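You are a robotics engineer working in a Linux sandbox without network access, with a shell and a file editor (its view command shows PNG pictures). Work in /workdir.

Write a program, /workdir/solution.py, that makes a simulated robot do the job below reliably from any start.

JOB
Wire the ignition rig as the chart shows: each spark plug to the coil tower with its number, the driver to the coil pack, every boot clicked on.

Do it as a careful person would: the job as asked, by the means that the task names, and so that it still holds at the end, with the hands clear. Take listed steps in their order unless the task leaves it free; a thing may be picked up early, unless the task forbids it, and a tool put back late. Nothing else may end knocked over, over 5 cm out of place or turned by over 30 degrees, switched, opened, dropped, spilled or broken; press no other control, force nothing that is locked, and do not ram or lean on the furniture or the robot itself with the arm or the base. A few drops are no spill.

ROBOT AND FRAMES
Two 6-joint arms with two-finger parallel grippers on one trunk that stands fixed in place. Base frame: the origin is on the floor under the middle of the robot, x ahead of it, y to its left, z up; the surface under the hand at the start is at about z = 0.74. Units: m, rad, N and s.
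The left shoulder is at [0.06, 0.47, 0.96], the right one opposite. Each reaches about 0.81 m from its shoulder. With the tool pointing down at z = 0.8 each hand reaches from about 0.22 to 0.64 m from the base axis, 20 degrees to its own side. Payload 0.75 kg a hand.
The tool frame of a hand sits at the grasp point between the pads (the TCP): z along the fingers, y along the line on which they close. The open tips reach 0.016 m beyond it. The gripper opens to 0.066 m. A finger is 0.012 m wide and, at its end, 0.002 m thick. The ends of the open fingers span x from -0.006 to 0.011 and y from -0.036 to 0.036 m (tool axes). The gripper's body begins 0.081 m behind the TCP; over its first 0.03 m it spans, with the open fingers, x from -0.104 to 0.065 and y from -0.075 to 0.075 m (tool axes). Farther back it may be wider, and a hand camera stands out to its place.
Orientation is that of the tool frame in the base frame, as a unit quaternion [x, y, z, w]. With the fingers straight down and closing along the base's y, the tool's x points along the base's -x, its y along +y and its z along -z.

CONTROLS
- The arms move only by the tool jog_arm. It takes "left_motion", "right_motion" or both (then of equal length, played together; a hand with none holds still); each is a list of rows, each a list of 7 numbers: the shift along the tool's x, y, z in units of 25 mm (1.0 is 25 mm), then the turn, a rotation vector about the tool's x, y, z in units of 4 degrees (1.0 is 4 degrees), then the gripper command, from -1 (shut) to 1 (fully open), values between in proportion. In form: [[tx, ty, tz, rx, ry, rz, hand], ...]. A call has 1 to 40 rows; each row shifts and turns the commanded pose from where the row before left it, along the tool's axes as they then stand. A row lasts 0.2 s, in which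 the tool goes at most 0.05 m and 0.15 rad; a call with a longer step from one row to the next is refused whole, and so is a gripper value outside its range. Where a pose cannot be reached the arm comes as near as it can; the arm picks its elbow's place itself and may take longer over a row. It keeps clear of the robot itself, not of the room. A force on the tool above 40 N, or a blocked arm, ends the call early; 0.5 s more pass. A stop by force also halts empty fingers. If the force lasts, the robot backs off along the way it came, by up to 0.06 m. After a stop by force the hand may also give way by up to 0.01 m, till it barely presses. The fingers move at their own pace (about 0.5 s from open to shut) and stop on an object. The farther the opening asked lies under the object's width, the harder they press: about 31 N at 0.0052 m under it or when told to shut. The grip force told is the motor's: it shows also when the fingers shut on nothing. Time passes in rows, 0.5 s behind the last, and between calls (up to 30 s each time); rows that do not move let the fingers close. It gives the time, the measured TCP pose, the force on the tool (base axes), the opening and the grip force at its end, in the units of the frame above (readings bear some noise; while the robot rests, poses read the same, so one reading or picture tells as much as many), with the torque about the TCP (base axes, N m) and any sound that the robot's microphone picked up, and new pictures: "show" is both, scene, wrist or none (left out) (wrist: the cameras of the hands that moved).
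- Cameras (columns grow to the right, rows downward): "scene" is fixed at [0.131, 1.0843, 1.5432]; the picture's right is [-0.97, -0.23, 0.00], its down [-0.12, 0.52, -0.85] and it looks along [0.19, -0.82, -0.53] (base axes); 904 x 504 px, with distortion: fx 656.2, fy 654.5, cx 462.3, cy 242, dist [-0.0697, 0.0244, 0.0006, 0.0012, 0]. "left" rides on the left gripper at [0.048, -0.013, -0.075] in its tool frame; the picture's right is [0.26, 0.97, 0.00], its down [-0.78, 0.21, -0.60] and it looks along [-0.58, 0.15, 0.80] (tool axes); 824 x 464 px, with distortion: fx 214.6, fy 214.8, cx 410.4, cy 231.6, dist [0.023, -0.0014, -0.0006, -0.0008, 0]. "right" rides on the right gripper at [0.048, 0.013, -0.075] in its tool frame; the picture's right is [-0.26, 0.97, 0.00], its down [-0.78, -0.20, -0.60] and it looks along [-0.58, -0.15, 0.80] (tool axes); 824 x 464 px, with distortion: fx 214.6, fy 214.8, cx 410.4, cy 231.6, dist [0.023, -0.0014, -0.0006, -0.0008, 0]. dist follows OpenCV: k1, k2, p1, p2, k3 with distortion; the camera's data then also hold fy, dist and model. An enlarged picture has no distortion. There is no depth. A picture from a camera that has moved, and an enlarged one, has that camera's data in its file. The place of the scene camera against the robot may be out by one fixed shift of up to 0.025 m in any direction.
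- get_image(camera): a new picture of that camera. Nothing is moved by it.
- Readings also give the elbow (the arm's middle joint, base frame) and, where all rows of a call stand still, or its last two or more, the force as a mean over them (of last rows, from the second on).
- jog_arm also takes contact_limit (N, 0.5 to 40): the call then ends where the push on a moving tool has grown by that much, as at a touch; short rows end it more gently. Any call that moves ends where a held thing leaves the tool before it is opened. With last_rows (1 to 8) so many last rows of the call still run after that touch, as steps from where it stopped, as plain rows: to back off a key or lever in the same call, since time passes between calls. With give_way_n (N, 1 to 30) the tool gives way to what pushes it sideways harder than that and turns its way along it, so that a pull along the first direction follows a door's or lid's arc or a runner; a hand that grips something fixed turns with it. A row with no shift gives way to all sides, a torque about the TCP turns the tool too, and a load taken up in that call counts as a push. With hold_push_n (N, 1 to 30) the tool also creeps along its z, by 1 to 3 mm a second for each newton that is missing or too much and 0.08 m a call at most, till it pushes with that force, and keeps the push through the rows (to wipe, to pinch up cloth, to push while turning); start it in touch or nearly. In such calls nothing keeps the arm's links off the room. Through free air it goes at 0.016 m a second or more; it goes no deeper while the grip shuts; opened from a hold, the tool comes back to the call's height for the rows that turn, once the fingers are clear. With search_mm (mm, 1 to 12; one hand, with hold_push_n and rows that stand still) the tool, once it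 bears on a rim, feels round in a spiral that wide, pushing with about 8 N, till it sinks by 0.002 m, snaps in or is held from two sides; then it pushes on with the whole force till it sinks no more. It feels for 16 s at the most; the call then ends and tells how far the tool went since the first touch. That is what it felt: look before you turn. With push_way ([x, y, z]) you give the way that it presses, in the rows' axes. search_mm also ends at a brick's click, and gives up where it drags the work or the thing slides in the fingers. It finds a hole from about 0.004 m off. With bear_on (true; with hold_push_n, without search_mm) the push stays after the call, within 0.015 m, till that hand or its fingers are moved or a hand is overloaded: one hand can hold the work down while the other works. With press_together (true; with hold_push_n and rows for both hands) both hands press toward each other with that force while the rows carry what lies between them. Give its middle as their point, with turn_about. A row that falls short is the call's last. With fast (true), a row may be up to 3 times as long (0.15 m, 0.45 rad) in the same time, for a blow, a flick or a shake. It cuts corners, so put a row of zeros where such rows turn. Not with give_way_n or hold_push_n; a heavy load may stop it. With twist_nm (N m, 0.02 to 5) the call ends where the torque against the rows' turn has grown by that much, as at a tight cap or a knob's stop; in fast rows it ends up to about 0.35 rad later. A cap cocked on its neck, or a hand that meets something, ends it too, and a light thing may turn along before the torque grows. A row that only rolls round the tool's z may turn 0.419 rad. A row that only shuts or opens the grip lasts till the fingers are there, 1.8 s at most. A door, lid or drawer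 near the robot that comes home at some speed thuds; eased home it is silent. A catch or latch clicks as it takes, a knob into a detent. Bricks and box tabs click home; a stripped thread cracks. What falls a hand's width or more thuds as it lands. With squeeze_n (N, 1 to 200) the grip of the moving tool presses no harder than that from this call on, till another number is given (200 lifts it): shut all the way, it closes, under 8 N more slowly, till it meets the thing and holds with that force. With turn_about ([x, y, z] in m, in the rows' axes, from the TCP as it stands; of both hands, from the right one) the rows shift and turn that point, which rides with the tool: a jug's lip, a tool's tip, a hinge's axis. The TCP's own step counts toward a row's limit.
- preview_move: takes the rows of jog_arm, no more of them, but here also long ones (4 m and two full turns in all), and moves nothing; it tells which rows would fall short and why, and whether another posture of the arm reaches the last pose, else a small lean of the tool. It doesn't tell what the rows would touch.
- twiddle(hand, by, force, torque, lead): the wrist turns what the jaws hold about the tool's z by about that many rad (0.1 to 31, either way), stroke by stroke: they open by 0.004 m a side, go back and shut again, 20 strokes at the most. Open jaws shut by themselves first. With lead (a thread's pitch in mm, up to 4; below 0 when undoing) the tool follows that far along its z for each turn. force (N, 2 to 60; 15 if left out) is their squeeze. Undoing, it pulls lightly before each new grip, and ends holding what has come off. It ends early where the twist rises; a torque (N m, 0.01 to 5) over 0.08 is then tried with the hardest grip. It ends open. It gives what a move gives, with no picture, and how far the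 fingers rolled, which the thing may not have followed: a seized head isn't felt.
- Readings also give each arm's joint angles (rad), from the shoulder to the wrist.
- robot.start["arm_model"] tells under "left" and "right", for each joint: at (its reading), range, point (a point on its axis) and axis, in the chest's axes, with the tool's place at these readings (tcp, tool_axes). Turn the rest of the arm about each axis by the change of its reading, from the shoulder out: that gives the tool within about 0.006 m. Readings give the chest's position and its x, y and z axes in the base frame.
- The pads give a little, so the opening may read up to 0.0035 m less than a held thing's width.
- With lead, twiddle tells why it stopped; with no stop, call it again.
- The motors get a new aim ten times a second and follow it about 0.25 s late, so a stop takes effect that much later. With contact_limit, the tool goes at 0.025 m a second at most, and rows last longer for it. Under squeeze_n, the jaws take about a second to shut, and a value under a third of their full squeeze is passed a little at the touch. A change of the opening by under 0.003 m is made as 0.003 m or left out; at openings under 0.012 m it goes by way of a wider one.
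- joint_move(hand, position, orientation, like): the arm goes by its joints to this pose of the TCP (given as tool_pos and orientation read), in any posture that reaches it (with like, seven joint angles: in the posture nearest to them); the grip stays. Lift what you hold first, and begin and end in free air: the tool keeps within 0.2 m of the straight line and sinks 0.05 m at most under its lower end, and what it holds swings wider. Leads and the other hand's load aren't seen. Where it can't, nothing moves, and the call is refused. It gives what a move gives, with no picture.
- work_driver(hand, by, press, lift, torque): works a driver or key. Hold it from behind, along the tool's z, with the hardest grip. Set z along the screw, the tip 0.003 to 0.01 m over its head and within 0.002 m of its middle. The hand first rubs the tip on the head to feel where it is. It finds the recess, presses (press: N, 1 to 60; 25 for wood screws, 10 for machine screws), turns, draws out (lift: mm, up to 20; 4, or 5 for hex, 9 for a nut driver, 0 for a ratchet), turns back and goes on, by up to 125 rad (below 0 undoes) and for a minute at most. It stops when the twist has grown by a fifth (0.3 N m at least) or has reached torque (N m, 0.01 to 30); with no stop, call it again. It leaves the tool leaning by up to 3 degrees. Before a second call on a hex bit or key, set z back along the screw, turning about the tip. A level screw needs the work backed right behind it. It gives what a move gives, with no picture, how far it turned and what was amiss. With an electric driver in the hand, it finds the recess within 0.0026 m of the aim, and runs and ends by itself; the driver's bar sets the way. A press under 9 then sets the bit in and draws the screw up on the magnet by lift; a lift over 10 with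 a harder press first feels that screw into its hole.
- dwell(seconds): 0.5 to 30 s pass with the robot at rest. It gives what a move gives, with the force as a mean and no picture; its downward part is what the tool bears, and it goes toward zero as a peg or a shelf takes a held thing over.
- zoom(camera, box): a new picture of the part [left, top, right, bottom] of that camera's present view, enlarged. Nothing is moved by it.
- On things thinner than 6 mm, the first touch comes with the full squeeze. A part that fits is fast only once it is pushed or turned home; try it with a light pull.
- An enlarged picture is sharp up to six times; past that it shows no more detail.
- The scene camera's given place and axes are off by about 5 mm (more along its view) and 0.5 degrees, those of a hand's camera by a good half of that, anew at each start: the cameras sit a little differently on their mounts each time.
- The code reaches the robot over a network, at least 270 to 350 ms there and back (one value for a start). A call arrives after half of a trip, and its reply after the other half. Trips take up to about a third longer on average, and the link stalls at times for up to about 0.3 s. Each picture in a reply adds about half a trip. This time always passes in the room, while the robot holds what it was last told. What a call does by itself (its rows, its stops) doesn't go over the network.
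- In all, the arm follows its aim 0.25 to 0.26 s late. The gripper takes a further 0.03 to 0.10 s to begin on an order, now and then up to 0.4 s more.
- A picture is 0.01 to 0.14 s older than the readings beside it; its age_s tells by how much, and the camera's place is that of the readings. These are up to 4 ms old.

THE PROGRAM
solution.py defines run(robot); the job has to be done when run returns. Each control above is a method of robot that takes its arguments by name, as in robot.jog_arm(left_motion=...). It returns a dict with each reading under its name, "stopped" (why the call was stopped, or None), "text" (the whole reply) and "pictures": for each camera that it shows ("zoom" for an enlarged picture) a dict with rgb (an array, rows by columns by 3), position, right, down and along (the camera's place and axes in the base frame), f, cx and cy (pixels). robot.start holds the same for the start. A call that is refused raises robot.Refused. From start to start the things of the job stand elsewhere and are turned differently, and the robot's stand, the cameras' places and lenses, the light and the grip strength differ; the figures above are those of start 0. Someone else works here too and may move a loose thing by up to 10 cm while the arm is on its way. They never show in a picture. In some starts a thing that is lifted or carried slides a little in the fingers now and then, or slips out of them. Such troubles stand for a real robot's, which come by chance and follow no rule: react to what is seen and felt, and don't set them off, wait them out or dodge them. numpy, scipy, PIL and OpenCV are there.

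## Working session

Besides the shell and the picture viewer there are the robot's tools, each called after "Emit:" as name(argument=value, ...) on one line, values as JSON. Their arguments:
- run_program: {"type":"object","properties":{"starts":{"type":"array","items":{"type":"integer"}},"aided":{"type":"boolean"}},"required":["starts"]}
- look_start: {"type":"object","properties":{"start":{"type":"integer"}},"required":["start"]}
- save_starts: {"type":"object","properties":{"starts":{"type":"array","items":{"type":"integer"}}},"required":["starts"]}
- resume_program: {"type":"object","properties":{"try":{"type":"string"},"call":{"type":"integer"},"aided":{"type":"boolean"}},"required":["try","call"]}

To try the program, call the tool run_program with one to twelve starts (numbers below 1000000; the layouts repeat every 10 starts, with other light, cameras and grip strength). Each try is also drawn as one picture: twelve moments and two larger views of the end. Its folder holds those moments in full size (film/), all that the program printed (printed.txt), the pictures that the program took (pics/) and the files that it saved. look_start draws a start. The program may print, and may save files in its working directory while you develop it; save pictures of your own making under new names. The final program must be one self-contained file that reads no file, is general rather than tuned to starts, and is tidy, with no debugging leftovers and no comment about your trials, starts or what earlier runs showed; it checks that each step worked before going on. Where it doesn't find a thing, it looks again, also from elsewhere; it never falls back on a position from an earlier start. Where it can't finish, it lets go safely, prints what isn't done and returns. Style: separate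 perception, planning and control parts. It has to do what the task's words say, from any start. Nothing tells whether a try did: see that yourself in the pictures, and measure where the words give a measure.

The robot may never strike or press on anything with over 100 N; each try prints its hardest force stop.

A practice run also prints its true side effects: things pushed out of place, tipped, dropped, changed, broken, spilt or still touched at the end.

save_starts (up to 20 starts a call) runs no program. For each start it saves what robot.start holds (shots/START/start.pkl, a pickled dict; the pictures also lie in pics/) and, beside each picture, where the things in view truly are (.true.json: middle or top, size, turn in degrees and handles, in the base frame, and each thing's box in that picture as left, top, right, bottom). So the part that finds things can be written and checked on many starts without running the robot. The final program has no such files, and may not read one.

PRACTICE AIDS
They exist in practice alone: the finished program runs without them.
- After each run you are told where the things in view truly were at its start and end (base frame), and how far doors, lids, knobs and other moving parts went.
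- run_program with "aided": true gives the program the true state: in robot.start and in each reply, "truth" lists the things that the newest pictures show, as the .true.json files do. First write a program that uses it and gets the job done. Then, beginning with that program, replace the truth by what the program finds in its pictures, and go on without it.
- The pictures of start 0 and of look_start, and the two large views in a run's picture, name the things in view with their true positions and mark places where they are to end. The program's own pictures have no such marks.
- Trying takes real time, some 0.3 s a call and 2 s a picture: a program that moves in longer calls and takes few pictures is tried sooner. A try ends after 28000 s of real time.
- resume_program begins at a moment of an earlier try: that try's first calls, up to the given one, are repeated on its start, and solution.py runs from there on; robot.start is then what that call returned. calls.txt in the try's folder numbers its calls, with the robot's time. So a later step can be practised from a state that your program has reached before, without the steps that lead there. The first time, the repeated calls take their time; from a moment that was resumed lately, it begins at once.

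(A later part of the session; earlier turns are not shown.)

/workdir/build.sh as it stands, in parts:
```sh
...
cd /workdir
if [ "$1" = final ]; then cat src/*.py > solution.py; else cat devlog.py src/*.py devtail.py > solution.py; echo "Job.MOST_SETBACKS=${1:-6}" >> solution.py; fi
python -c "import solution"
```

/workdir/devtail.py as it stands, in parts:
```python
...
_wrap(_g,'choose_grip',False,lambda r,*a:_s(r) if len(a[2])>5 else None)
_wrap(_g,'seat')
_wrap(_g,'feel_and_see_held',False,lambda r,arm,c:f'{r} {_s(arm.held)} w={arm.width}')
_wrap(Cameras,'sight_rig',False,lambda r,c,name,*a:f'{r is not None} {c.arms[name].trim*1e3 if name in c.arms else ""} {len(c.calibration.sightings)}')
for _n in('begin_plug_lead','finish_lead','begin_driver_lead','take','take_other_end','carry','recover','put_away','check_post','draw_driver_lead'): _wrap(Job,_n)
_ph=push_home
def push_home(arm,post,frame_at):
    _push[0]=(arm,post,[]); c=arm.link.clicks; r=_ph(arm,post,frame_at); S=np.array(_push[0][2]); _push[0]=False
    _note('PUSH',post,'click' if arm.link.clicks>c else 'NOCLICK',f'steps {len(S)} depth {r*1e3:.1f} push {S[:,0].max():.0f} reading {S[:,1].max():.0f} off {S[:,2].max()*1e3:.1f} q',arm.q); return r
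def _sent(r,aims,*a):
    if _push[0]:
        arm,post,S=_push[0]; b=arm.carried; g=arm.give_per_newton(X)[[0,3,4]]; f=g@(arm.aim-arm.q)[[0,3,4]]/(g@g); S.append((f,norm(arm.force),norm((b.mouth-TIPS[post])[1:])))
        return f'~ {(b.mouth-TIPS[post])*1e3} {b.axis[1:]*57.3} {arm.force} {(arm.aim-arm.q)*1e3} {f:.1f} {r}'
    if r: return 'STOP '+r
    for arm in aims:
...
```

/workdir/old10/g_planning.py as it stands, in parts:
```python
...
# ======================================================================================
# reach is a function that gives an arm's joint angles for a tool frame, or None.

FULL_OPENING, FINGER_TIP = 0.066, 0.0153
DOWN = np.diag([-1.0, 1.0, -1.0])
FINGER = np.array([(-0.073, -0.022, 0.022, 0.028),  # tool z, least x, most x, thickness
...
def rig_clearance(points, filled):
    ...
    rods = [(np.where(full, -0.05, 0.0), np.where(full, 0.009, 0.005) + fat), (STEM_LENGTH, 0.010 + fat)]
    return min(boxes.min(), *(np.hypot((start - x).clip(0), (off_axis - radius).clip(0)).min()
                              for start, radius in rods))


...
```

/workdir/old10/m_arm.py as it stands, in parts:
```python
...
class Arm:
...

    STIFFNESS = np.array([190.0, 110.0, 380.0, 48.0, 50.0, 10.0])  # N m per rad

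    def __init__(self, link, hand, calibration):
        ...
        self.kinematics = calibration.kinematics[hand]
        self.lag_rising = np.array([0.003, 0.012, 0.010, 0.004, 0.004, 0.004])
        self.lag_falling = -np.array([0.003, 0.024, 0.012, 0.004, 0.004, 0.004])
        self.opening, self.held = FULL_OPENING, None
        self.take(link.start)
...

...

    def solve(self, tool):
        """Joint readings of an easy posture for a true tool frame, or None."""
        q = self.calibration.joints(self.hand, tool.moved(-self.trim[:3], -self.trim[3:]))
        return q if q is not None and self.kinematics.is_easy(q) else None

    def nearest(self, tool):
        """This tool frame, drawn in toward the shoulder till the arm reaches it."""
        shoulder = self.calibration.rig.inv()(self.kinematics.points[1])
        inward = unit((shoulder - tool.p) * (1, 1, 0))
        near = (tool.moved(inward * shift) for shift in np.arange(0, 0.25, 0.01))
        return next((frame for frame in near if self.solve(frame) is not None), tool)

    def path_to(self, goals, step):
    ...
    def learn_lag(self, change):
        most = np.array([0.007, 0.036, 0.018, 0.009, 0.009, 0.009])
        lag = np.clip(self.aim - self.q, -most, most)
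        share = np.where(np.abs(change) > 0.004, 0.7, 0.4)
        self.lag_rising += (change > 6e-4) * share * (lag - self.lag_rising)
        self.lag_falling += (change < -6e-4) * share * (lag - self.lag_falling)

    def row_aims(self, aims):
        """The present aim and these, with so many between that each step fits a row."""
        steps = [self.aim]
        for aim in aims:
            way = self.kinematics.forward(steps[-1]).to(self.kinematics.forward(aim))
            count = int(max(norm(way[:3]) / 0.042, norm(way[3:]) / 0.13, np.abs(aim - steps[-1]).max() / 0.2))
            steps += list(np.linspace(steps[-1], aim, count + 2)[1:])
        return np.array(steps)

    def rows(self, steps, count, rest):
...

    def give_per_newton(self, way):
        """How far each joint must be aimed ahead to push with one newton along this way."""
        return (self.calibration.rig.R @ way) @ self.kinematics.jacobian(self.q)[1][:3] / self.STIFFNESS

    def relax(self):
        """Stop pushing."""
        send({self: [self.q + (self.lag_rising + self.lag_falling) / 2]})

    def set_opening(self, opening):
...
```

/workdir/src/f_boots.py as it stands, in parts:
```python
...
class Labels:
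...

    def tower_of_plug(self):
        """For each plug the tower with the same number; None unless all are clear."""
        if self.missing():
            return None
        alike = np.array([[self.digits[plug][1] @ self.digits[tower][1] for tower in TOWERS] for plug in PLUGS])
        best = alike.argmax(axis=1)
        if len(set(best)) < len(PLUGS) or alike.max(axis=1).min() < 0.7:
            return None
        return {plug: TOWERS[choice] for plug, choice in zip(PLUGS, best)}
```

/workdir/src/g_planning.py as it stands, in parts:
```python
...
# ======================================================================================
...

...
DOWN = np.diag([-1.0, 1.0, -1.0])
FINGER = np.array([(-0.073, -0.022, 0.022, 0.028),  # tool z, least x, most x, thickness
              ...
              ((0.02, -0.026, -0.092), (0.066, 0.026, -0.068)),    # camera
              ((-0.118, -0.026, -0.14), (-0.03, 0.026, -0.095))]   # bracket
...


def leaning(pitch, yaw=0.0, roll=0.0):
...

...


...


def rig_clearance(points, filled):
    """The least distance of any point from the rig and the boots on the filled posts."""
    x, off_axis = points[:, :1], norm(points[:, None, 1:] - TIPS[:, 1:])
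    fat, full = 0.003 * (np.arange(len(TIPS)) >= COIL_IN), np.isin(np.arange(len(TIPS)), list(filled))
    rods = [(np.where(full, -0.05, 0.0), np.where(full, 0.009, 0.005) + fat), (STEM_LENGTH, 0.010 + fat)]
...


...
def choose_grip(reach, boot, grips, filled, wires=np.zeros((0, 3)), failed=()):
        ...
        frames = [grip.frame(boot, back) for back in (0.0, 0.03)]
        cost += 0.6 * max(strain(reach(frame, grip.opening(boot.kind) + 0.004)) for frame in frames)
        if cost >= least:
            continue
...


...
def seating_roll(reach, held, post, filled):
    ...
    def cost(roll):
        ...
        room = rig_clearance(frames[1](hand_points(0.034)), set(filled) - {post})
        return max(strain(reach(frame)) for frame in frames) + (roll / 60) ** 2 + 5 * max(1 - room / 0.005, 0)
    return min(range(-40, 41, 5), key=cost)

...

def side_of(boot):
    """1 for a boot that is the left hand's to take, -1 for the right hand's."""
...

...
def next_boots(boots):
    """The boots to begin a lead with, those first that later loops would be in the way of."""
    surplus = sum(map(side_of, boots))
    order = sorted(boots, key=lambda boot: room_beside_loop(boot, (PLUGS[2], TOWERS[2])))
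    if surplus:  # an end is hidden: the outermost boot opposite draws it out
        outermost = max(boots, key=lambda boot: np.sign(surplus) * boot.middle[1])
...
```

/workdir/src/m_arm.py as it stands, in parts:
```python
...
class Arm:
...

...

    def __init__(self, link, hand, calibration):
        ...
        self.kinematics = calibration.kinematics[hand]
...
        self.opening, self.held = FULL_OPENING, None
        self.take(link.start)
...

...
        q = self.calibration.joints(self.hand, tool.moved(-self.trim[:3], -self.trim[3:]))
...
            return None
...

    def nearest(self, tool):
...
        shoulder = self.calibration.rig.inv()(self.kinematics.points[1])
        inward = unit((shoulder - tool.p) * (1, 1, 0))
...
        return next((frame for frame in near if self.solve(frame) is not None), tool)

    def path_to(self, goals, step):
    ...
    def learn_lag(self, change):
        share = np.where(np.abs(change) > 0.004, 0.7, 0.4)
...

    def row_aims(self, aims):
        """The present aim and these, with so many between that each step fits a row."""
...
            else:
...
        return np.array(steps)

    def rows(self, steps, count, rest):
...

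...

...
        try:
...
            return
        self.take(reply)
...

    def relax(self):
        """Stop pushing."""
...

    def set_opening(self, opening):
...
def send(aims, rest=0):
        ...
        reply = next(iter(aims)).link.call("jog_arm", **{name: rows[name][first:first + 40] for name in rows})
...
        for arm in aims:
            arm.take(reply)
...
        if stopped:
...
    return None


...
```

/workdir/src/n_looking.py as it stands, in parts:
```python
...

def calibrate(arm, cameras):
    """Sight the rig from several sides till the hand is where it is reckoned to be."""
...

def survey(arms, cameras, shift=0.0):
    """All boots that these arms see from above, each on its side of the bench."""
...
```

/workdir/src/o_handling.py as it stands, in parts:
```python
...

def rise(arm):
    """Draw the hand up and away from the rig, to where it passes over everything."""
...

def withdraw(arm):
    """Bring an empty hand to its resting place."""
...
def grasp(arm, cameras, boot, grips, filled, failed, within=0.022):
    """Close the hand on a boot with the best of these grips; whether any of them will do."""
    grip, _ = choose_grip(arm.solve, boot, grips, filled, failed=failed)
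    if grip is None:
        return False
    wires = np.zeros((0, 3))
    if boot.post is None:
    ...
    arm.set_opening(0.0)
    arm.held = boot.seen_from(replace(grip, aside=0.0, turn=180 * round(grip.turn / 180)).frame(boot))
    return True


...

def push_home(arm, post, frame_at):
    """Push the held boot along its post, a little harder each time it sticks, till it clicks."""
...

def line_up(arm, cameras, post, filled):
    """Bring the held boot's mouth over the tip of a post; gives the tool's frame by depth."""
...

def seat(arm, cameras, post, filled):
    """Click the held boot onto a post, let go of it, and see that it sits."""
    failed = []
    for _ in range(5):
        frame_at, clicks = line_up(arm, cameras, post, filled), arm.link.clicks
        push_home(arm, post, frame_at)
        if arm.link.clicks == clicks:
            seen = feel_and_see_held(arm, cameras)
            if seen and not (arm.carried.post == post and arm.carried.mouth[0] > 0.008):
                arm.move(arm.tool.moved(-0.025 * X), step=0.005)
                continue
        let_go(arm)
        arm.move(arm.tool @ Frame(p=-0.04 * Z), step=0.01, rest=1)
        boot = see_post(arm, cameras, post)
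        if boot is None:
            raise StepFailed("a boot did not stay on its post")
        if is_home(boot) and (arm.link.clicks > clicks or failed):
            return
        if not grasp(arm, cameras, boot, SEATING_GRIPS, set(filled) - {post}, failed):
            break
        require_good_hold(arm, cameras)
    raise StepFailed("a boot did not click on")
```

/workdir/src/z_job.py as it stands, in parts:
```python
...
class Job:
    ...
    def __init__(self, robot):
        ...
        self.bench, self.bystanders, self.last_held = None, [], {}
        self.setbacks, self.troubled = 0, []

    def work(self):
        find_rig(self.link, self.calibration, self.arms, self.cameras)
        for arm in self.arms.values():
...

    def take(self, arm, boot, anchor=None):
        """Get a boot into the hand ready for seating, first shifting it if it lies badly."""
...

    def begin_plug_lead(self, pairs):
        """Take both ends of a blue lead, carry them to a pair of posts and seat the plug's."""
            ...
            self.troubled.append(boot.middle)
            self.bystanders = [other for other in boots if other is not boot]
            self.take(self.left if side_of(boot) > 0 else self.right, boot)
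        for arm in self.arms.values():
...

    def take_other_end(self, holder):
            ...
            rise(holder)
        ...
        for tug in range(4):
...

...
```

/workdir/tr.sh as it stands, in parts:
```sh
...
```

```bash
cd /workdir && rm -rf old10 && cp -r src old10 && python - <<'E'
import re
p='src/m_arm.py'; s=open(p).read()
def rep(a,b):
    global s
    assert s.count(a)==1,a
    s=s.replace(a,b)
rep('''    STIFFNESS = np.array([190.0, 110.0, 380.0, 48.0, 50.0, 10.0])  # N m per rad
''','''    STIFFNESS = np.array([140.0, 110.0, 380.0, 48.0, 50.0, 10.0])  # N m per rad
    LAG_RISING = np.array([0.004, 0.002, 0.004, 0.004, 0.005, 0.004])
    LAG_FALLING = -np.array([0.004, 0.032, 0.018, 0.004, 0.005, 0.005])
    LAG_SPREAD = np.array([0.008, 0.018, 0.014, 0.010, 0.010, 0.012])
''')
rep('''        self.lag_rising = np.array([0.003, 0.012, 0.010, 0.004, 0.004, 0.004])
        self.lag_falling = -np.array([0.003, 0.024, 0.012, 0.004, 0.004, 0.004])
''','''        self.lag_rising, self.lag_falling = self.LAG_RISING.copy(), self.LAG_FALLING.copy()
''')
rep('''    def solve(self, tool):
        """Joint readings of an easy posture for a true tool frame, or None."""
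        q = self.calibration.joints(self.hand, tool.moved(-self.trim[:3], -self.trim[3:]))
        return q if q is not None and self.kinematics.is_easy(q) else None

    def nearest(self, tool):
        """This tool frame, drawn in toward the shoulder till the arm reaches it."""
        shoulder = self.calibration.rig.inv()(self.kinematics.points[1])
        inward = unit((shoulder - tool.p) * (1, 1, 0))
        near = (tool.moved(inward * shift) for shift in np.arange(0, 0.25, 0.01))
        return next((frame for frame in near if self.solve(frame) is not None), tool)
''','''    def solve(self, tool, opening=None):
        """Joint readings of an easy posture for a true tool frame, clear of the trunk, or None."""
        q = self.calibration.joints(self.hand, tool.moved(-self.trim[:3], -self.trim[3:]))
        if q is None or not self.kinematics.is_easy(q):
            return None
        hand = hand_points(max(self.opening, HOLDING_WIDTH) if opening is None else opening)
        return q if trunk_clearance(self.kinematics.forward(q)(hand)) > 0 else None

    def nearest(self, tool):
        """This tool frame, moved toward the shoulder or away from the trunk till the arm reaches it."""
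        shoulder = self.calibration.rig.inv()(self.kinematics.points[1])
        inward = unit((shoulder - tool.p) * (1, 1, 0))
        near = (tool.moved(way * shift ** 2) for shift in np.arange(0, 0.5, 0.025) for way in (X, inward))
        return next((frame for frame in near if self.solve(frame) is not None), tool)
''')
rep('''        most = np.array([0.007, 0.036, 0.018, 0.009, 0.009, 0.009])
        lag = np.clip(self.aim - self.q, -most, most)
        share = np.where(np.abs(change) > 0.004, 0.7, 0.4)
        self.lag_rising += (change > 6e-4) * share * (lag - self.lag_rising)
        self.lag_falling += (change < -6e-4) * share * (lag - self.lag_falling)
''','''        share = np.where(np.abs(change) > 0.004, 0.7, 0.4)
        for sense, lag, usual in ((1, self.lag_rising, self.LAG_RISING), (-1, self.lag_falling, self.LAG_FALLING)):
            seen = np.clip(self.aim - self.q, usual - self.LAG_SPREAD, usual + self.LAG_SPREAD)
            lag += (sense * change > 6e-4) * share * (seen - lag)
''')
rep('''        steps = [self.aim]
        for aim in aims:
            way = self.kinematics.forward(steps[-1]).to(self.kinematics.forward(aim))
            count = int(max(norm(way[:3]) / 0.042, norm(way[3:]) / 0.13, np.abs(aim - steps[-1]).max() / 0.2))
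            steps += list(np.linspace(steps[-1], aim, count + 2)[1:])
        return np.array(steps)
''','''        steps, ahead = [self.aim], list(aims)[::-1]
        while ahead:
            way = self.kinematics.forward(steps[-1]).to(self.kinematics.forward(ahead[-1]))
            if norm(way[:3]) < 0.044 and norm(way[3:]) < 0.135 and np.abs(ahead[-1] - steps[-1]).max() < 0.2:
                steps.append(ahead.pop())
            else:
                ahead.append((steps[-1] + ahead[-1]) / 2)
        return np.array(steps)
''')
rep('''    def give_per_newton(self, way):
        """How far each joint must be aimed ahead to push with one newton along this way."""
        return (self.calibration.rig.R @ way) @ self.kinematics.jacobian(self.q)[1][:3] / self.STIFFNESS

    def relax(self):
        """Stop pushing."""
        send({self: [self.q + (self.lag_rising + self.lag_falling) / 2]})
''','''    def slopes_at(self, point):
        """How each joint shifts and turns the hand at this point."""
        rig = self.calibration.rig
        tool, jacobian = self.kinematics.jacobian(self.calibration.true_joints(self.hand, self.q))
        return np.kron(np.eye(2), rig.R.T) @ carried(rig(point) - tool.p) @ jacobian

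    def aim_at(self, q):
        """Set the aim outright. Rows only add to it, and the robot changes it when it cuts one short."""
        tool = self.kinematics.forward(q)
        try:
            reply = self.link.call("joint_move", hand=self.hand, position=tool.p.tolist(),
                                   orientation=Rotation.from_matrix(tool.R).as_quat().tolist(),
                                   like=np.insert(q, 2, 0.0).tolist())
        except StepFailed:
            send({self: [q]})
            return
        self.take(reply)
        self.aim = (self.q if reply["stopped"] else q).copy()

    def relax(self):
        """Stop pushing."""
        self.aim_at(self.q + (self.lag_rising + self.lag_falling) / 2)
''')
rep('''        for arm in aims:
            arm.take(reply)
            arm.aim = arm.q.copy() if reply["stopped"] else steps[arm][-1]
        if reply["stopped"]:
            return reply["stopped"]
    return None
''','''        stopped = reply["stopped"] or ("a pose was out of reach" if "out of reach" in reply["text"] else None)
        for arm in aims:
            arm.take(reply)
            arm.aim = arm.q.copy() if stopped else steps[arm][-1]
        if stopped:
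            return stopped
    return None
''')
open(p,'w').write(s)

p='src/g_planning.py'; s=open(p).read()
rep('''# reach is a function that gives an arm's joint angles for a tool frame, or None.

FULL_OPENING, FINGER_TIP = 0.066, 0.0153
''','''# reach is a function that gives an arm's joint angles for a tool frame and opening, or None.

FULL_OPENING, HOLDING_WIDTH, FINGER_TIP = 0.066, 0.02, 0.0153
''')
rep('''   # bracket

''','''   # bracket
TRUNK_BOXES = np.array([[(-0.3, -0.1, 0.0), (0.179, 0.6, 0.837)],   # in the base frame, mirrored in y
                        [(-0.3, 0.385, 0.0), (0.175, 0.555, 0.878)],
                        [(-0.3, 0.418, 0.0), (0.138, 0.522, 1.0)]])

''')
rep('''def rig_clearance(points, filled):
    """The least distance of any point from the rig and the boots on the filled posts."""
    boxes = norm(np.maximum(RIG_BOXES[:, 0] - points[:, None], points[:, None] - RIG_BOXES[:, 1]).clip(0))
''','''def box_clearance(points, boxes):
    return norm(np.maximum(boxes[:, 0] - points[:, None], points[:, None] - boxes[:, 1]).clip(0)).min()


def trunk_clearance(points):
    """The least distance of any point (base frame) from the room that the robot keeps round its trunk."""
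    return box_clearance(np.c_[points[:, 0], np.abs(points[:, 1]), points[:, 2]], TRUNK_BOXES)


def rig_clearance(points, filled):
    """The least distance of any point from the rig and the boots on the filled posts."""
''')
rep('''    return min(boxes.min(), *(np.hypot((start - x).clip(0), (off_axis - radius).clip(0)).min()
                              for start, radius in rods))
''','''    return min(box_clearance(points, RIG_BOXES),
               *(np.hypot((start - x).clip(0), (off_axis - radius).clip(0)).min() for start, radius in rods))
''')
rep('''max(strain(reach(frame)) for frame in frames)
        if cost >= least:''','''max(strain(reach(frame, grip.opening(boot.kind) + 0.004)) for frame in frames)
        if cost >= least:''')
open(p,'w').write(s)
E
./tr.sh 10 20 272 335 | head -70
```

```text
272    survey -> 
          <b [ 16.6 100.8   0. ] [57 -1 -2] 0.98> 3
          <y [-51.4  47.7 -38.7] [ 0 57  0] 0.84> None
          <b [ 17.3 -41.1   0. ] [57  1  0] 0.86> 5
          <b [ 17.3 -83.3   0. ] [57  0  0] 0.86> 6
          <b [-141.2 -213.7  -40.8] [ -4 -57   0] 0.85> None
          <b [-266.9 -316.8  -40.8] [ -5 -57   0] 0.98> None
          <y [ -43.1 -323.5  -38.7] [  4 -57   0] 0.98> None
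277    survey -> 
          <b [ 16.2 100.6   0. ] [57 -2 -1] 0.99> 3
          <y [-52.   47.7 -38.7] [ 0 57  0] 0.85> None
          <b [ 16.9 -41.1   0. ] [57  1  0] 0.87> 5
          <b [ 16.9 -83.2   0. ] [57  0  0] 0.86> 6
          <b [-141.5 -214.4  -40.8] [ -3 -57   0] 0.85> None
          <b [-264.2 -282.   -40.8] [ -4 -57   0] 0.96> None
          <y [ -42.9 -323.9  -38.7] [  3 -57   0] 0.97> None
277    follower [<b [-266.9 -316.8  -40.8] [ -5 -57   0] 0.98> <b [-141.2 -213.7  -40.8] [ -4 -57   0] 0.85>] [<b [-264.2 -282.   -40.8] [ -
277    follower -> <b [-264.2 -282.   -40.8] [ -4 -57   0] 0.96>
277    take right <b [-264.2 -282.   -40.8] [ -4 -57   0] 0.96>
277     grasp right <b [-264.2 -282.   -40.8] [ -4 -57   0] 0.96> .. [] 0.0220
277      choose_grip -> [G(30,-8,0.0,16,0) 0.1281]
279      look_at_boot -> [<b [-265.1 -281.7  -40.8] [ -5 -57  -1] 0.90> ]
279      choose_grip -> [G(30,-8,0.0,16,0) 0.1281]
282      look_at_boot -> [<b [-265.1 -281.8  -41.2] [ -4 -57   0] 0.92> ]
287     grasp -> True
288     feel_and_see_held -> True <b [-33.3  -3.2  63.7] [-32  -2  47] 0.75> w=0.0161
288     lay_down right left
294     lay_down -> <b [-226.8 -364.1  -40.8] [  1 -57   0] 1.00>
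294     grasp right <b [-226.8 -364.1  -40.8] [  1 -57   0] 1.00> .. [] 0.0350
294      choose_grip -> [G(30,0,0.0,16,0) 0.0564]
296       FAILED a blue boot is no longer where it was
296  recover
298   feel_and_see_held -> True <b [-14.4  -0.4  18.8] [-50   0  28] 0.89> w=0.0178
300  begin_plug_lead [[0 4] [1 7]]
300   take_other_end left
303     send -> BIGLAG right [  6.8   5.9  62.7 -15.4 -53.8   6.8] [ 0.6  0.   1.2 -0.   1.8  0.3] [-9.6 -5.4 -7.4]
304    survey -> 
          <b [ 16.5 100.8   0. ] [57 -3  0] 0.98> 3
          <y [-51.7  47.6 -38.7] [ 0 57  0] 0.86> None
          <b [ 16.9 -41.1   0. ] [57  2  0] 0.88> 5
          <b [ 16.8 -83.2   0. ] [57  1 -1] 0.86> 6
          <b [-141.7 -214.2  -40.8] [ -4 -57   0] 0.85> None
          <y [ -43.1 -323.7  -38.7] [  3 -57   0] 0.96> None
          <b [-268.9 -381.1  -40.8] [  3 -57   0] 0.98> None
306     send -> BIGLAG right [  4.4 -25.3  77.6  -4.2 -40.9  -1.8] [ 0.7 -0.   1.2  0.   2.   0.4] [10.8  7.   8.1]
308     send -> BIGLAG right [  7.5   0.1  68.1 -13.7 -50.2   5.4] [ 0.6  0.   1.2 -0.   1.8  0.3] [-5.1 -2.7 -2.1]
309    survey -> 
          <b [ 16.3 100.6   0. ] [57 -2 -1] 0.98> 3
          <y [-51.7  47.4 -38.7] [ 0 57  0] 0.87> None
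          <b [ 17.  -41.3   0. ] [57  2  0] 0.88> 5
          <b [ 17.1 -83.4   0. ] [57  0  0] 0.99> 6
          <b [-141.6 -214.1  -40.8] [ -4 -57   0] 0.89> None
          <y [ -43.  -323.5  -38.7] [  3 -57   0] 0.97> None
          <b [-272.  -349.8  -40.8] [ -4 -57   0] 0.97> None
309    follower [<b [-268.9 -381.1  -40.8] [  3 -57   0] 0.98> <b [-141.7 -214.2  -40.8] [ -4 -57   0] 0.85>] [<b [-272.  -349.8  -40.8] [ -
309    follower -> <b [-272.  -349.8  -40.8] [ -4 -57   0] 0.97>
309    take right <b [-272.  -349.8  -40.8] [ -4 -57   0] 0.97>
309     grasp right <b [-272.  -349.8  -40.8] [ -4 -57   0] 0.97> .. [] 0.0220
309      choose_grip -> [G(30,-8,0.0,16,0) 0.1281]
311      look_at_boot -> [<b [-272.7 -349.9  -40.8] [ -4 -57  -1] 0.90> ]
311      choose_grip -> [G(30,-8,0.0,16,0) 0.1281]
312      send -> BIGLAG right [ -6.7  67.7  10.7  -8.9 -38.6   9.3] [ 0.9  0.3  2.3 -0.2  1.1  2.6] [-0.2  3.7  4.4]
314      look_at_boot -> [<b [-273.4 -350.2  -40.9] [ -3 -57   0] 0.94> ]
315      send -> BIGLAG right [ -1.8  62.9   1.3 -11.9 -36.8  17.2] [ 0.8  0.4  2.3 -0.2  1.   2.6] [-6.  -4.9  5.2]
316      send -> BIGLAG right [ -4.1  62.9   3.8 -14.  -42.   13.8] [ 0.9  0.4  2.3 -0.2  1.   2.7] [-3.6 -5.9  4. ]
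317      send -> BIGLAG right [ -4.6  72.6   3.3 -10.6 -53.9  19.5] [ 0.9  0.4  2.3 -0.2  1.   2.7] [-5.5 -4.   5.5]
318      send -> BIGLAG right [ -5.5  71.2   4.6 -10.7 -55.3  19.6] [ 0.9  0.4  2.3 -0.2  1.   2.7] [-4.8 -4.2  5.8]
319      send -> BIGLAG right [ -5.   71.4   5.7 -11.4 -53.8  20.1] [ 0.9  0.4  2.3 -0.2  1.   2.7] [-1.8 -0.2 10.1]
319     grasp -> True
319     feel_and_see_held -> False <b [-14.3  -0.   19.6] [-50   0  29] 0.94> w=0.0139
```

```bash
cd /workdir && cat > ed.py <<'E'
class Ed:
    def __init__(s,p): s.p='/workdir/'+p; s.s=open(s.p).read()
    def __enter__(s): return s
    def __exit__(s,t,*a):
        if t is None: open(s.p,'w').write(s.s)
    def rep(s,a,b):
        assert s.s.count(a)==1,(s.s.count(a),a)
        s.s=s.s.replace(a,b)
    def between(s,a,b,new):
        """replace from the start of a up to (not including) b"""
        assert s.s.count(a)==1,(s.s.count(a),a)
        i=s.s.index(a); j=s.s.index(b,i+1) if b else len(s.s)
        s.s=s.s[:i]+new+s.s[j:]
E
python - <<'E'
from ed import Ed
with Ed('src/m_arm.py') as e:
    e.rep('''    if stopped:
        raise StepFailed(f"a move was cut short''','''    if stopped:
        for arm in paths:
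            arm.relax()
        raise StepFailed(f"a move was cut short''')
with Ed('src/f_boots.py') as e:
    e.between('    def tower_of_plug(self):',None,'''    def tower_of_plug(self):
        """For each plug the tower with the same number, or None; one hidden number is the one left over."""
        if len(self.missing()) > 1:
            return None
        alike = np.array([[self.digits[plug][1] @ self.digits[tower][1] if {plug, tower} <= set(self.digits) else 0
                           for tower in TOWERS] for plug in PLUGS])
        rows, columns = linear_sum_assignment(-alike)
        if np.sum(alike[rows, columns] < 0.7) > len(self.missing()):
            return None
        return {PLUGS[row]: TOWERS[column] for row, column in zip(rows, columns)}
''')
with Ed('src/n_looking.py') as e:
    e.between('def calibrate(arm, cameras):','def survey(','''def sight_from(arm, cameras, station, points):
    """Sight the rig from a station; how far the hand proves to be out, or None if that failed."""
    try:
        arm.move(arm.nearest(station), rest=1)
    except StepFailed:
        return None
    view = cameras.sight_rig(arm.hand, points)
    error, arm.trim = norm(arm.trim[:3]), np.zeros(6)
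    return None if view is None else error


def calibrate(arm, cameras):
    """Sight the rig from several sides till the hand is where it is reckoned to be."""
    side, middle = arm.side, 0.01 + 0.12 * arm.side
    stations = [((-0.07, 0.0, 0.22), (0, 0, 0)), ((-0.06, -0.06, 0.12), (30, 0, -20)),
                ((-0.06, 0.12, 0.12), (20, -35, 0)), ((-0.03, 0.06, 0.14), (0, 70, 0)),
                ((-0.05, 0.10, 0.09), (28, 0, 0))]
    arm.move(resting(side, 0.22))
    for turn, ((x, y, z), (pitch, yaw, roll)) in enumerate(stations * 3):
        place = np.array([x, middle + y * side, z]) + turn // len(stations) * np.array([-0.01, 0.03 * side, 0.02])
        span = (place[2] + 0.04) * Y
        error = sight_from(arm, cameras, Frame(leaning(pitch, yaw * side, roll * side), place),
                           place[1] * Y + [span, -span, (0.05, 0, 0.04), (0.03, 0, BENCH_Z)])
        if error is not None and error < 0.002 and arm.calibration.sightings_by(arm.hand) >= len(stations):
            return arm.move(resting(side))
    raise StepFailed(f"the {arm.hand} hand's camera did not make out the rig")


def read_numbers(arms, cameras):
    """Which tower belongs to which plug."""
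    for height, aside in ((0.07, 0.02), (0.10, 0.05), (0.06, -0.02), (0.08, 0.0)):
        if cameras.labels.tower_of_plug():
            break
        if len(cameras.labels.missing()) < 2:
            cameras.labels = Labels()
        for arm, posts in ((arms["left"], PLUGS), (arms["right"], TOWERS)):
            for post in posts:
                if post in cameras.labels.missing():
                    place = TIPS[post] + (-0.03, aside * arm.side, height)
                    sight_from(arm, cameras, Frame(leaning(25, 0, -10 * arm.side), place), around_post(post))
            arm.move(resting(arm.side))
    if not cameras.labels.tower_of_plug():
        raise StepFailed("the numbers on the rig were not read")
    return cameras.labels.tower_of_plug()


''')
with Ed('src/g_planning.py') as e:
    e.rep('''    """The boots to begin a lead with, those first that later loops would be in the way of."""
    surplus = sum(map(side_of, boots))
    order = sorted(boots, key=lambda boot: room_beside_loop(boot, (PLUGS[2], TOWERS[2])))
''','''    """The boots to begin a lead with: first those that lie across others or where loops will come."""
    surplus = sum(map(side_of, boots))
    order = sorted(boots, key=lambda boot: room_beside_loop(boot, (PLUGS[2], TOWERS[2]))
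                   - 0.3 * max(abs(boot.axis[0]) - 0.2, 0))
''')
with Ed('src/o_handling.py') as e:
    e.between('def rise(arm):','def withdraw(','''def way_up(arm, aside=(0.0, 0.0, 0.0)):
    """Tool frames that draw the hand up and away from the rig, to where it passes over everything."""
    tool = arm.tool
    back = tool.moved(0.03 * unit(np.cross(np.cross(tool.R[:, 1], Z), tool.R[:, 1])))
    above = Frame(back.R, (min(back.p[0], back.p[0] / 2 - 0.015), back.p[1], max(back.p[2], TRAVEL_HEIGHT)))
    return [arm.nearest(back), arm.nearest(above.moved(aside))]


def rise(arm):
    if arm.tool.p[2] < TRAVEL_HEIGHT - 0.01:
        arm.move(*way_up(arm), step=0.012)
    arm.trim = np.zeros(6)


''')
    e.rep('''    """Close the hand on a boot with the best of these grips; whether any of them will do."""
    grip, _ = choose_grip(arm.solve, boot, grips, filled, failed=failed)
    if grip is None:
        return False
''','''    """Close the hand on a boot with the best of these grips; gives it as last seen, None if none will do."""
    grip, _ = choose_grip(arm.solve, boot, grips, filled, failed=failed)
    if grip is None:
        return None
''')
    e.rep('''        if grip is None:
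            return False
        if norm(''','''        if grip is None:
            return None
        if norm(''')
    e.rep('''round(grip.turn / 180)).frame(boot))
    return True
''','''round(grip.turn / 180)).frame(boot))
    return boot
''')
    e.between('def push_home(','def line_up(','''def pushing_step(slopes, wanted, free):
    """The turn of the free joints that best gives a wanted shift and turn, the shift before all."""
    weights, step = np.array([100, 100, 100, 0.5, 1, 1]), np.zeros(6)
    rows = slopes[:, free] * weights[:, None]
    step[free] = np.linalg.solve(rows.T @ rows + 0.01 * np.eye(len(free)), rows.T @ (wanted * weights))
    return step


def push_home(arm, post, frame_at):
    """Push the held boot along its post, a little harder each time it sticks; whether it clicked.

    The elbow's friction counts toward the robot's force limit, so the other joints take over
    when the reading gets high. Those with little friction tell how hard the push is.
    """
    elbow, smooth, free = 2, [0, 3, 4], [0, 1, 2, 3, 4, 5]
    clicks, idle, gained, since_click = arm.link.clicks, arm.aim - arm.q, 0.001, 0
    for _ in range(60):
        mouth, reading = arm.carried.mouth, norm(arm.force)
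        slopes = arm.slopes_at(mouth)
        give = slopes[0] / arm.STIFFNESS
        push = give[smooth] @ (arm.aim - arm.q - idle)[smooth] / (give[smooth] @ give[smooth])
        if push > (26 if mouth[0] > 0.005 else 7) or mouth[0] > SEAT_DEPTH + 0.008 or since_click > 2:
            break
        if reading > 30 and elbow in free:
            free.remove(elbow)
        off_line = np.r_[(TIPS[post] - mouth)[1:], arm.tool.to(frame_at(mouth[0]))[3:]]
        step = pushing_step(slopes, np.r_[0.0005 + 0.7 * gained, 0.45 * off_line], free) + 1.2 * give
        if elbow not in free:
            step[elbow] = give[elbow] * np.clip(25 - reading, -8, 1.2)
        if send({arm: [arm.aim + step]}):
            break
        since_click += arm.link.clicks > clicks
        gained = 0.0 if since_click else np.clip(arm.carried.mouth[0] - mouth[0], 0, 0.0015)
    arm.relax()
    return arm.link.clicks > clicks


''')
    e.between('def seat(arm',None,'''def seat(arm, cameras, post, filled):
    """Click the held boot onto a post, let go of it, and see that it sits."""
    failed = []
    for _ in range(5):
        frame_at = line_up(arm, cameras, post, filled)
        clicked = push_home(arm, post, frame_at)
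        if not clicked and feel_and_see_held(arm, cameras):
            if arm.carried.post != post or arm.carried.mouth[0] < 0.008:
                arm.move(arm.tool.moved(-0.025 * X), step=0.005)
                continue
            clicked = push_home(arm, post, line_up(arm, cameras, post, filled))
        let_go(arm)
        arm.move(arm.tool @ Frame(p=-0.04 * Z), step=0.01, rest=1)
        boot = see_post(arm, cameras, post)
        if boot is None:
            raise StepFailed("a boot did not stay on its post")
        if is_home(boot) and (clicked or failed):
            return
        if grasp(arm, cameras, boot, SEATING_GRIPS, set(filled) - {post}, failed) is None:
            break
        require_good_hold(arm, cameras)
    raise StepFailed("a boot did not click on")
''')
with Ed('src/z_job.py') as e:
    e.rep('''        self.setbacks, self.troubled = 0, []

    def work(self):
''','''        self.setbacks, self.troubled, self.failed_grips, self.tugs = 0, [], [], 0

    def work(self):
        for arm in self.arms.values():
            arm.relax()
''')
    e.between('    def take(self, arm, boot','    def begin_plug_lead(','''    def partner(self, arm):
        """The other arm if it holds something."""
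        return self.other(arm) if self.other(arm).held else None

    def take(self, arm, boot, anchor=None):
        """Get a boot into the hand ready for seating, first shifting it if it lies badly."""
        within = 0.022
        for _ in range(3):
            for _ in range(2):
                seen = grasp(arm, self.cameras, boot, SEATING_GRIPS, self.clicked, self.failed_grips, within)
                if seen is None:
                    break
                if feel_and_see_held(arm, self.cameras) and fit_to_seat(arm.held):
                    self.failed_grips = []
                    return
                let_go(arm)
                boot, within = seen, 0.035
            boot, within = self.shift(boot, arm, anchor, within), 0.035
        raise StepFailed(f"a {boot.kind.name} boot could not be taken")

    def shift(self, boot, taker, anchor, within):
        """Lay a boot where the taker gets a good hold of it, with whichever hand can; gives its place."""
        for arm in (taker,) if self.partner(taker) else (taker, self.other(taker)):
            if arm is not taker:
                withdraw(taker)
            seen = grasp(arm, self.cameras, boot, SHIFTING_GRIPS, self.clicked, self.failed_grips, within)
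            if seen is None:
                continue
            if arm.width < 0.003:
                let_go(arm)
            else:
                places = places_to_lay(seen, handier_place(seen, taker.side), self.bench, anchor)
                handy = (place for place in places
                         if choose_grip(taker.solve, place, SEATING_GRIPS[:5], self.clicked)[1] < 1.2)
                seen, self.failed_grips = lay_down(arm, itertools.chain(handy, places), self.partner(arm)), []
            if arm is not taker:
                withdraw(arm)
            return seen
        raise StepFailed(f"a {boot.kind.name} boot lies out of reach")

''')
    e.rep('''            self.bystanders = [other for other in boots if other is not boot]
''','''            self.bystanders, self.tugs = [other for other in boots if other is not boot], 0
''')
    e.between('    def take_other_end(self','        middle = (POST_Y[plug]','''    def take_other_end(self, holder):
        """Pull at the held end of a lead, see which boot follows, and take that one."""
        arm, side, before = self.other(holder), holder.side, None
        far_side = lambda bench: [boot for boot in bench.free(PLUG_LEAD)
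                                  if norm(boot.middle - holder.carried.middle) > 0.25]
        while self.tugs < 7:
            if self.tugs == 2 or side * holder.carried.axis[1] < 0.3:
                hoist(holder)
                self.tugs, before = max(self.tugs, 2), None
            before = far_side(survey([arm], self.cameras)) if before is None else before
            self.tugs += 1
            pull = tug(holder)
            bench = survey([arm], self.cameras)
            after = far_side(bench)
            mate = follower(before, after, holder.carried, pull, stretched=self.tugs > 1)
            if mate is not None:
                self.bystanders = [other for other in self.bystanders if side_of(other) == side]
                self.bystanders += [other for other in after if other is not mate and side_of(other) != side]
                self.bench = bench
                return self.take(arm, mate)
            before = after
        self.put_away(holder)
        raise StepFailed("the other end of a lead was not made out")

    def carry(self, plug, tower):
        """Lift both ends and bring them round before their posts, the right one waiting aside."""
        low = [arm for arm in self.arms.values() if arm.tool.p[2] < TRAVEL_HEIGHT - 0.01]
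        if low:
            move_together({arm: way_up(arm, 0.012 * unit(self.other(arm).tool.p - arm.tool.p)) for arm in low}, 0.012)
''')
    e.rep('''        boot, partner = arm.carried, self.other(arm) if self.other(arm).held else None
''','''        boot, partner = arm.carried, self.partner(arm)
''')
with Ed('src/g_planning.py') as e:
    e.rep('''def side_of(boot):''','''def handier_place(boot, side):
    """Where a boot would be easier to take for the hand of this side."""
    x, y, z = boot.middle + 0.05 * boot.axis
    return np.array([np.clip(x, BENCH_FRONT + 0.08, -0.08), side * max(side * y, 0.08 + 0.03 * side), z])


def side_of(boot):''')
with Ed('src/o_handling.py') as e:
    e.rep('''def pushing_step(''','''def tug(arm):
    """Draw the held end of a lead a little way outward, or else upward; gives how far."""
    boot, pull = arm.carried, 0.035
    goal = boot.mouth + pull * (unit(boot.axis * (1, 1, 0) + arm.side * Y) if abs(boot.mouth[1]) < 0.52 else Z)
    goal[0], goal[2] = np.clip(goal[0], BENCH_FRONT + 0.06, -0.035), max(goal[2] + 0.008, BENCH_Z + 0.025)
    arm.move(arm.nearest(arm.tool.moved(0.006 * Z)), arm.nearest(arm.tool.moved(goal - boot.mouth)), step=0.008)
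    return pull


def hoist(arm):
    """Lift the held end of a lead high before the rig, which draws the other end to mid-bench."""
    rise(arm)
    y = arm.side * np.clip(arm.side * arm.carried.mouth[1] - 0.06, 0.2, 0.4)
    for x, z, yaw in ((-0.08, 0.12, 65), (-0.035, 0.24, 50)):
        arm.move(arm.nearest(carrying_frame(arm.solve, arm.held, (x, y, z), yaw * arm.side)), step=0.015)


def pushing_step(''')
with Ed('devtail.py') as e:
    e.between('def push_home(arm,post,frame_at):','    if r: return \'STOP','''def push_home(arm,post,frame_at):
    _push[0]=(arm,post,[(0,0,0,0)],arm.aim-arm.q); r=_ph(arm,post,frame_at); S=np.array(_push[0][2]); _push[0]=False
    _note('PUSH',post,'click' if r else 'NOCLICK',f'steps {len(S)-1} depth {S[:,3].max()*1e3:.1f} push {S[:,0].max():.0f} reading {S[:,1].max():.0f} off {S[:,2].max()*1e3:.1f} after',(arm.carried.mouth-TIPS[post])*1e3); return r
def _sent(r,aims,*a):
    if _push[0]:
        arm,post,S,idle=_push[0]; b=arm.carried; g=(arm.slopes_at(b.mouth)[0]/arm.STIFFNESS)[[0,3,4]]; f=g@(arm.aim-arm.q-idle)[[0,3,4]]/(g@g); S.append((f,norm(arm.force),norm((b.mouth-TIPS[post])[1:]),b.mouth[0]))
        return f'{"STOP" if r else "~"} {(b.mouth-TIPS[post])*1e3} {b.axis[1:]*57.3} {arm.force} {(arm.aim-arm.q)*1e3} {f:.1f} {r}'
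''')
    e.rep("_wrap(_g,'seat')","_wrap(_g,'seat'); _wrap(_g,'hoist'); _wrap(_g,'tug'); _wrap(Link,'call',False)")
    e.rep("'take','take_other_end'","'take','shift','take_other_end'")
E
./build.sh && cat > t29.py <<'E'
from tools import *
lib(globals()); import time
D=pickle.load(open('layouts.pkl','rb'))
for s in (0,4,7):
    R,p,vals,bs=D[s]
    class Rb: start=load(f'8:{s}')[0][3]
    j=Job(Rb); j.calibration.begin(Frame(R,p)); j.calibration.values=vals; print('layout',s,j.calibration.rig.p)
    for arm in (j.left,j.right):
        for y in (0.15,0.3,0.42,0.5):
            out=[]
            for x in (-.29,-.275,-.26,-.24,-.22):
                b=Boot(PLUG_LEAD,np.array([x,y*arm.side,-.0408]),Y*arm.side)
                g,c=choose_grip(arm.solve,b,SEATING_GRIPS,set()); t='S'
                if g is None: g,c=choose_grip(arm.solve,b,SHIFTING_GRIPS,set()); t='h'
                out.append(f'{t}{g.pitch},{g.roll},{g.turn:.0f},{g.behind_mouth*1e3:.0f}' if g else '-')
            print('  ',arm.hand,y,*[o.ljust(16) for o in out])
        b=Boot(PLUG_LEAD,np.array([-.1,0,0]),X); held=b.seen_from(Grip(30,0).frame(b)); arm.opening=0
        print('   hoist',[arm.solve(carrying_frame(arm.solve,held,(-.035,y*arm.side,z),50*arm.side)) is not None for y in (.2,.3,.4,.52) for z in (.24,.3)])
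E
time python t29.py
```

```text
layout 0 [ 0.5  -0.01  0.79]
   left 0.15 S30,22,0,16      S24,15,0,16      S30,15,0,16      S30,0,0,16       S30,0,0,16      
   left 0.3 S30,22,0,16      S24,15,0,16      S30,15,0,16      S30,0,0,16       S30,0,0,16      
   left 0.42 S30,22,0,16      S30,15,0,16      S30,15,0,16      S30,0,0,16       S30,0,0,16      
   left 0.5 h-35,12,-45,62   S30,22,0,16      S30,15,0,16      S30,0,0,16       S30,0,0,16      
   hoist [True, True, True, True, True, True, True, True]
   right 0.15 S30,-22,0,16     S24,-15,0,16     S30,-15,0,16     S30,-8,0,16      S30,0,0,16      
   right 0.3 S24,-22,0,16     S30,-22,0,16     S24,-15,0,16     S30,-8,0,16      S30,0,0,16      
   right 0.42 h18,-24,0,56     S30,-22,0,16     S24,-15,0,16     S30,-8,0,16      S30,0,0,16      
   right 0.5 h35,12,225,62    S24,-22,0,16     S24,-15,0,16     S30,-8,0,16      S30,0,0,16      
   hoist [True, True, True, True, True, True, True, True]
layout 4 [0.55 0.05 0.79]
   left 0.15 S30,8,0,16       S30,0,0,16       S30,0,0,16       S30,0,0,16       S30,0,0,16      
   left 0.3 S30,8,0,16       S30,0,0,16       S30,0,0,16       S30,0,0,16       S30,0,0,16      
   left 0.42 S30,8,0,16       S30,0,0,16       S30,0,0,16       S30,0,0,16       S30,0,0,16      
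   left 0.5 S30,8,0,16       S30,8,0,16       S30,0,0,16       S30,0,0,16       S30,0,0,16      
   hoist [True, True, True, True, True, True, True, True]
   right 0.15 S30,0,0,16       S30,0,0,16       S30,0,0,16       S24,0,0,16       S24,0,0,16      
   right 0.3 S30,0,0,16       S30,0,0,16       S30,0,0,16       S30,0,0,16       S30,0,0,16      
   right 0.42 S30,0,0,16       S30,0,0,16       S30,0,0,16       S30,0,0,16       S30,0,0,16      
   right 0.5 S30,0,0,16       S30,0,0,16       S30,0,0,16       S30,0,0,16       S30,0,0,16      
   hoist [True, True, True, True, True, True, True, True]
layout 7 [ 0.55 -0.07  0.79]
   left 0.15 S24,0,0,16       S24,0,0,16       S24,0,0,16       S24,0,0,16       S24,0,0,16      
   left 0.3 S30,0,0,16       S30,0,0,16       S30,0,0,16       S30,0,0,16       S30,0,0,16      
   left 0.42 S30,0,0,16       S30,0,0,16       S30,0,0,16       S30,0,0,16       S30,0,0,16      
   left 0.5 S30,0,0,16       S30,0,0,16       S30,0,0,16       S30,0,0,16       S30,0,0,16      
   hoist [True, True, True, True, True, True, True, True]
   right 0.15 S30,0,0,16       S30,0,0,16       S30,0,0,16       S30,0,0,16       S30,0,0,16      
   right 0.3 S30,-8,0,16      S30,0,0,16       S30,0,0,16       S30,0,0,16       S30,0,0,16      
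   right 0.42 S30,-8,0,16      S30,0,0,16       S30,0,0,16       S30,0,0,16       S30,0,0,16      
   right 0.5 S30,-8,0,16      S30,0,0,16       S30,0,0,16       S30,0,0,16       S30,0,0,16      
   hoist [True, True, True, True, True, True, True, True]
real	0m4.184s
user	0m4.327s
sys	0m0.076s
```

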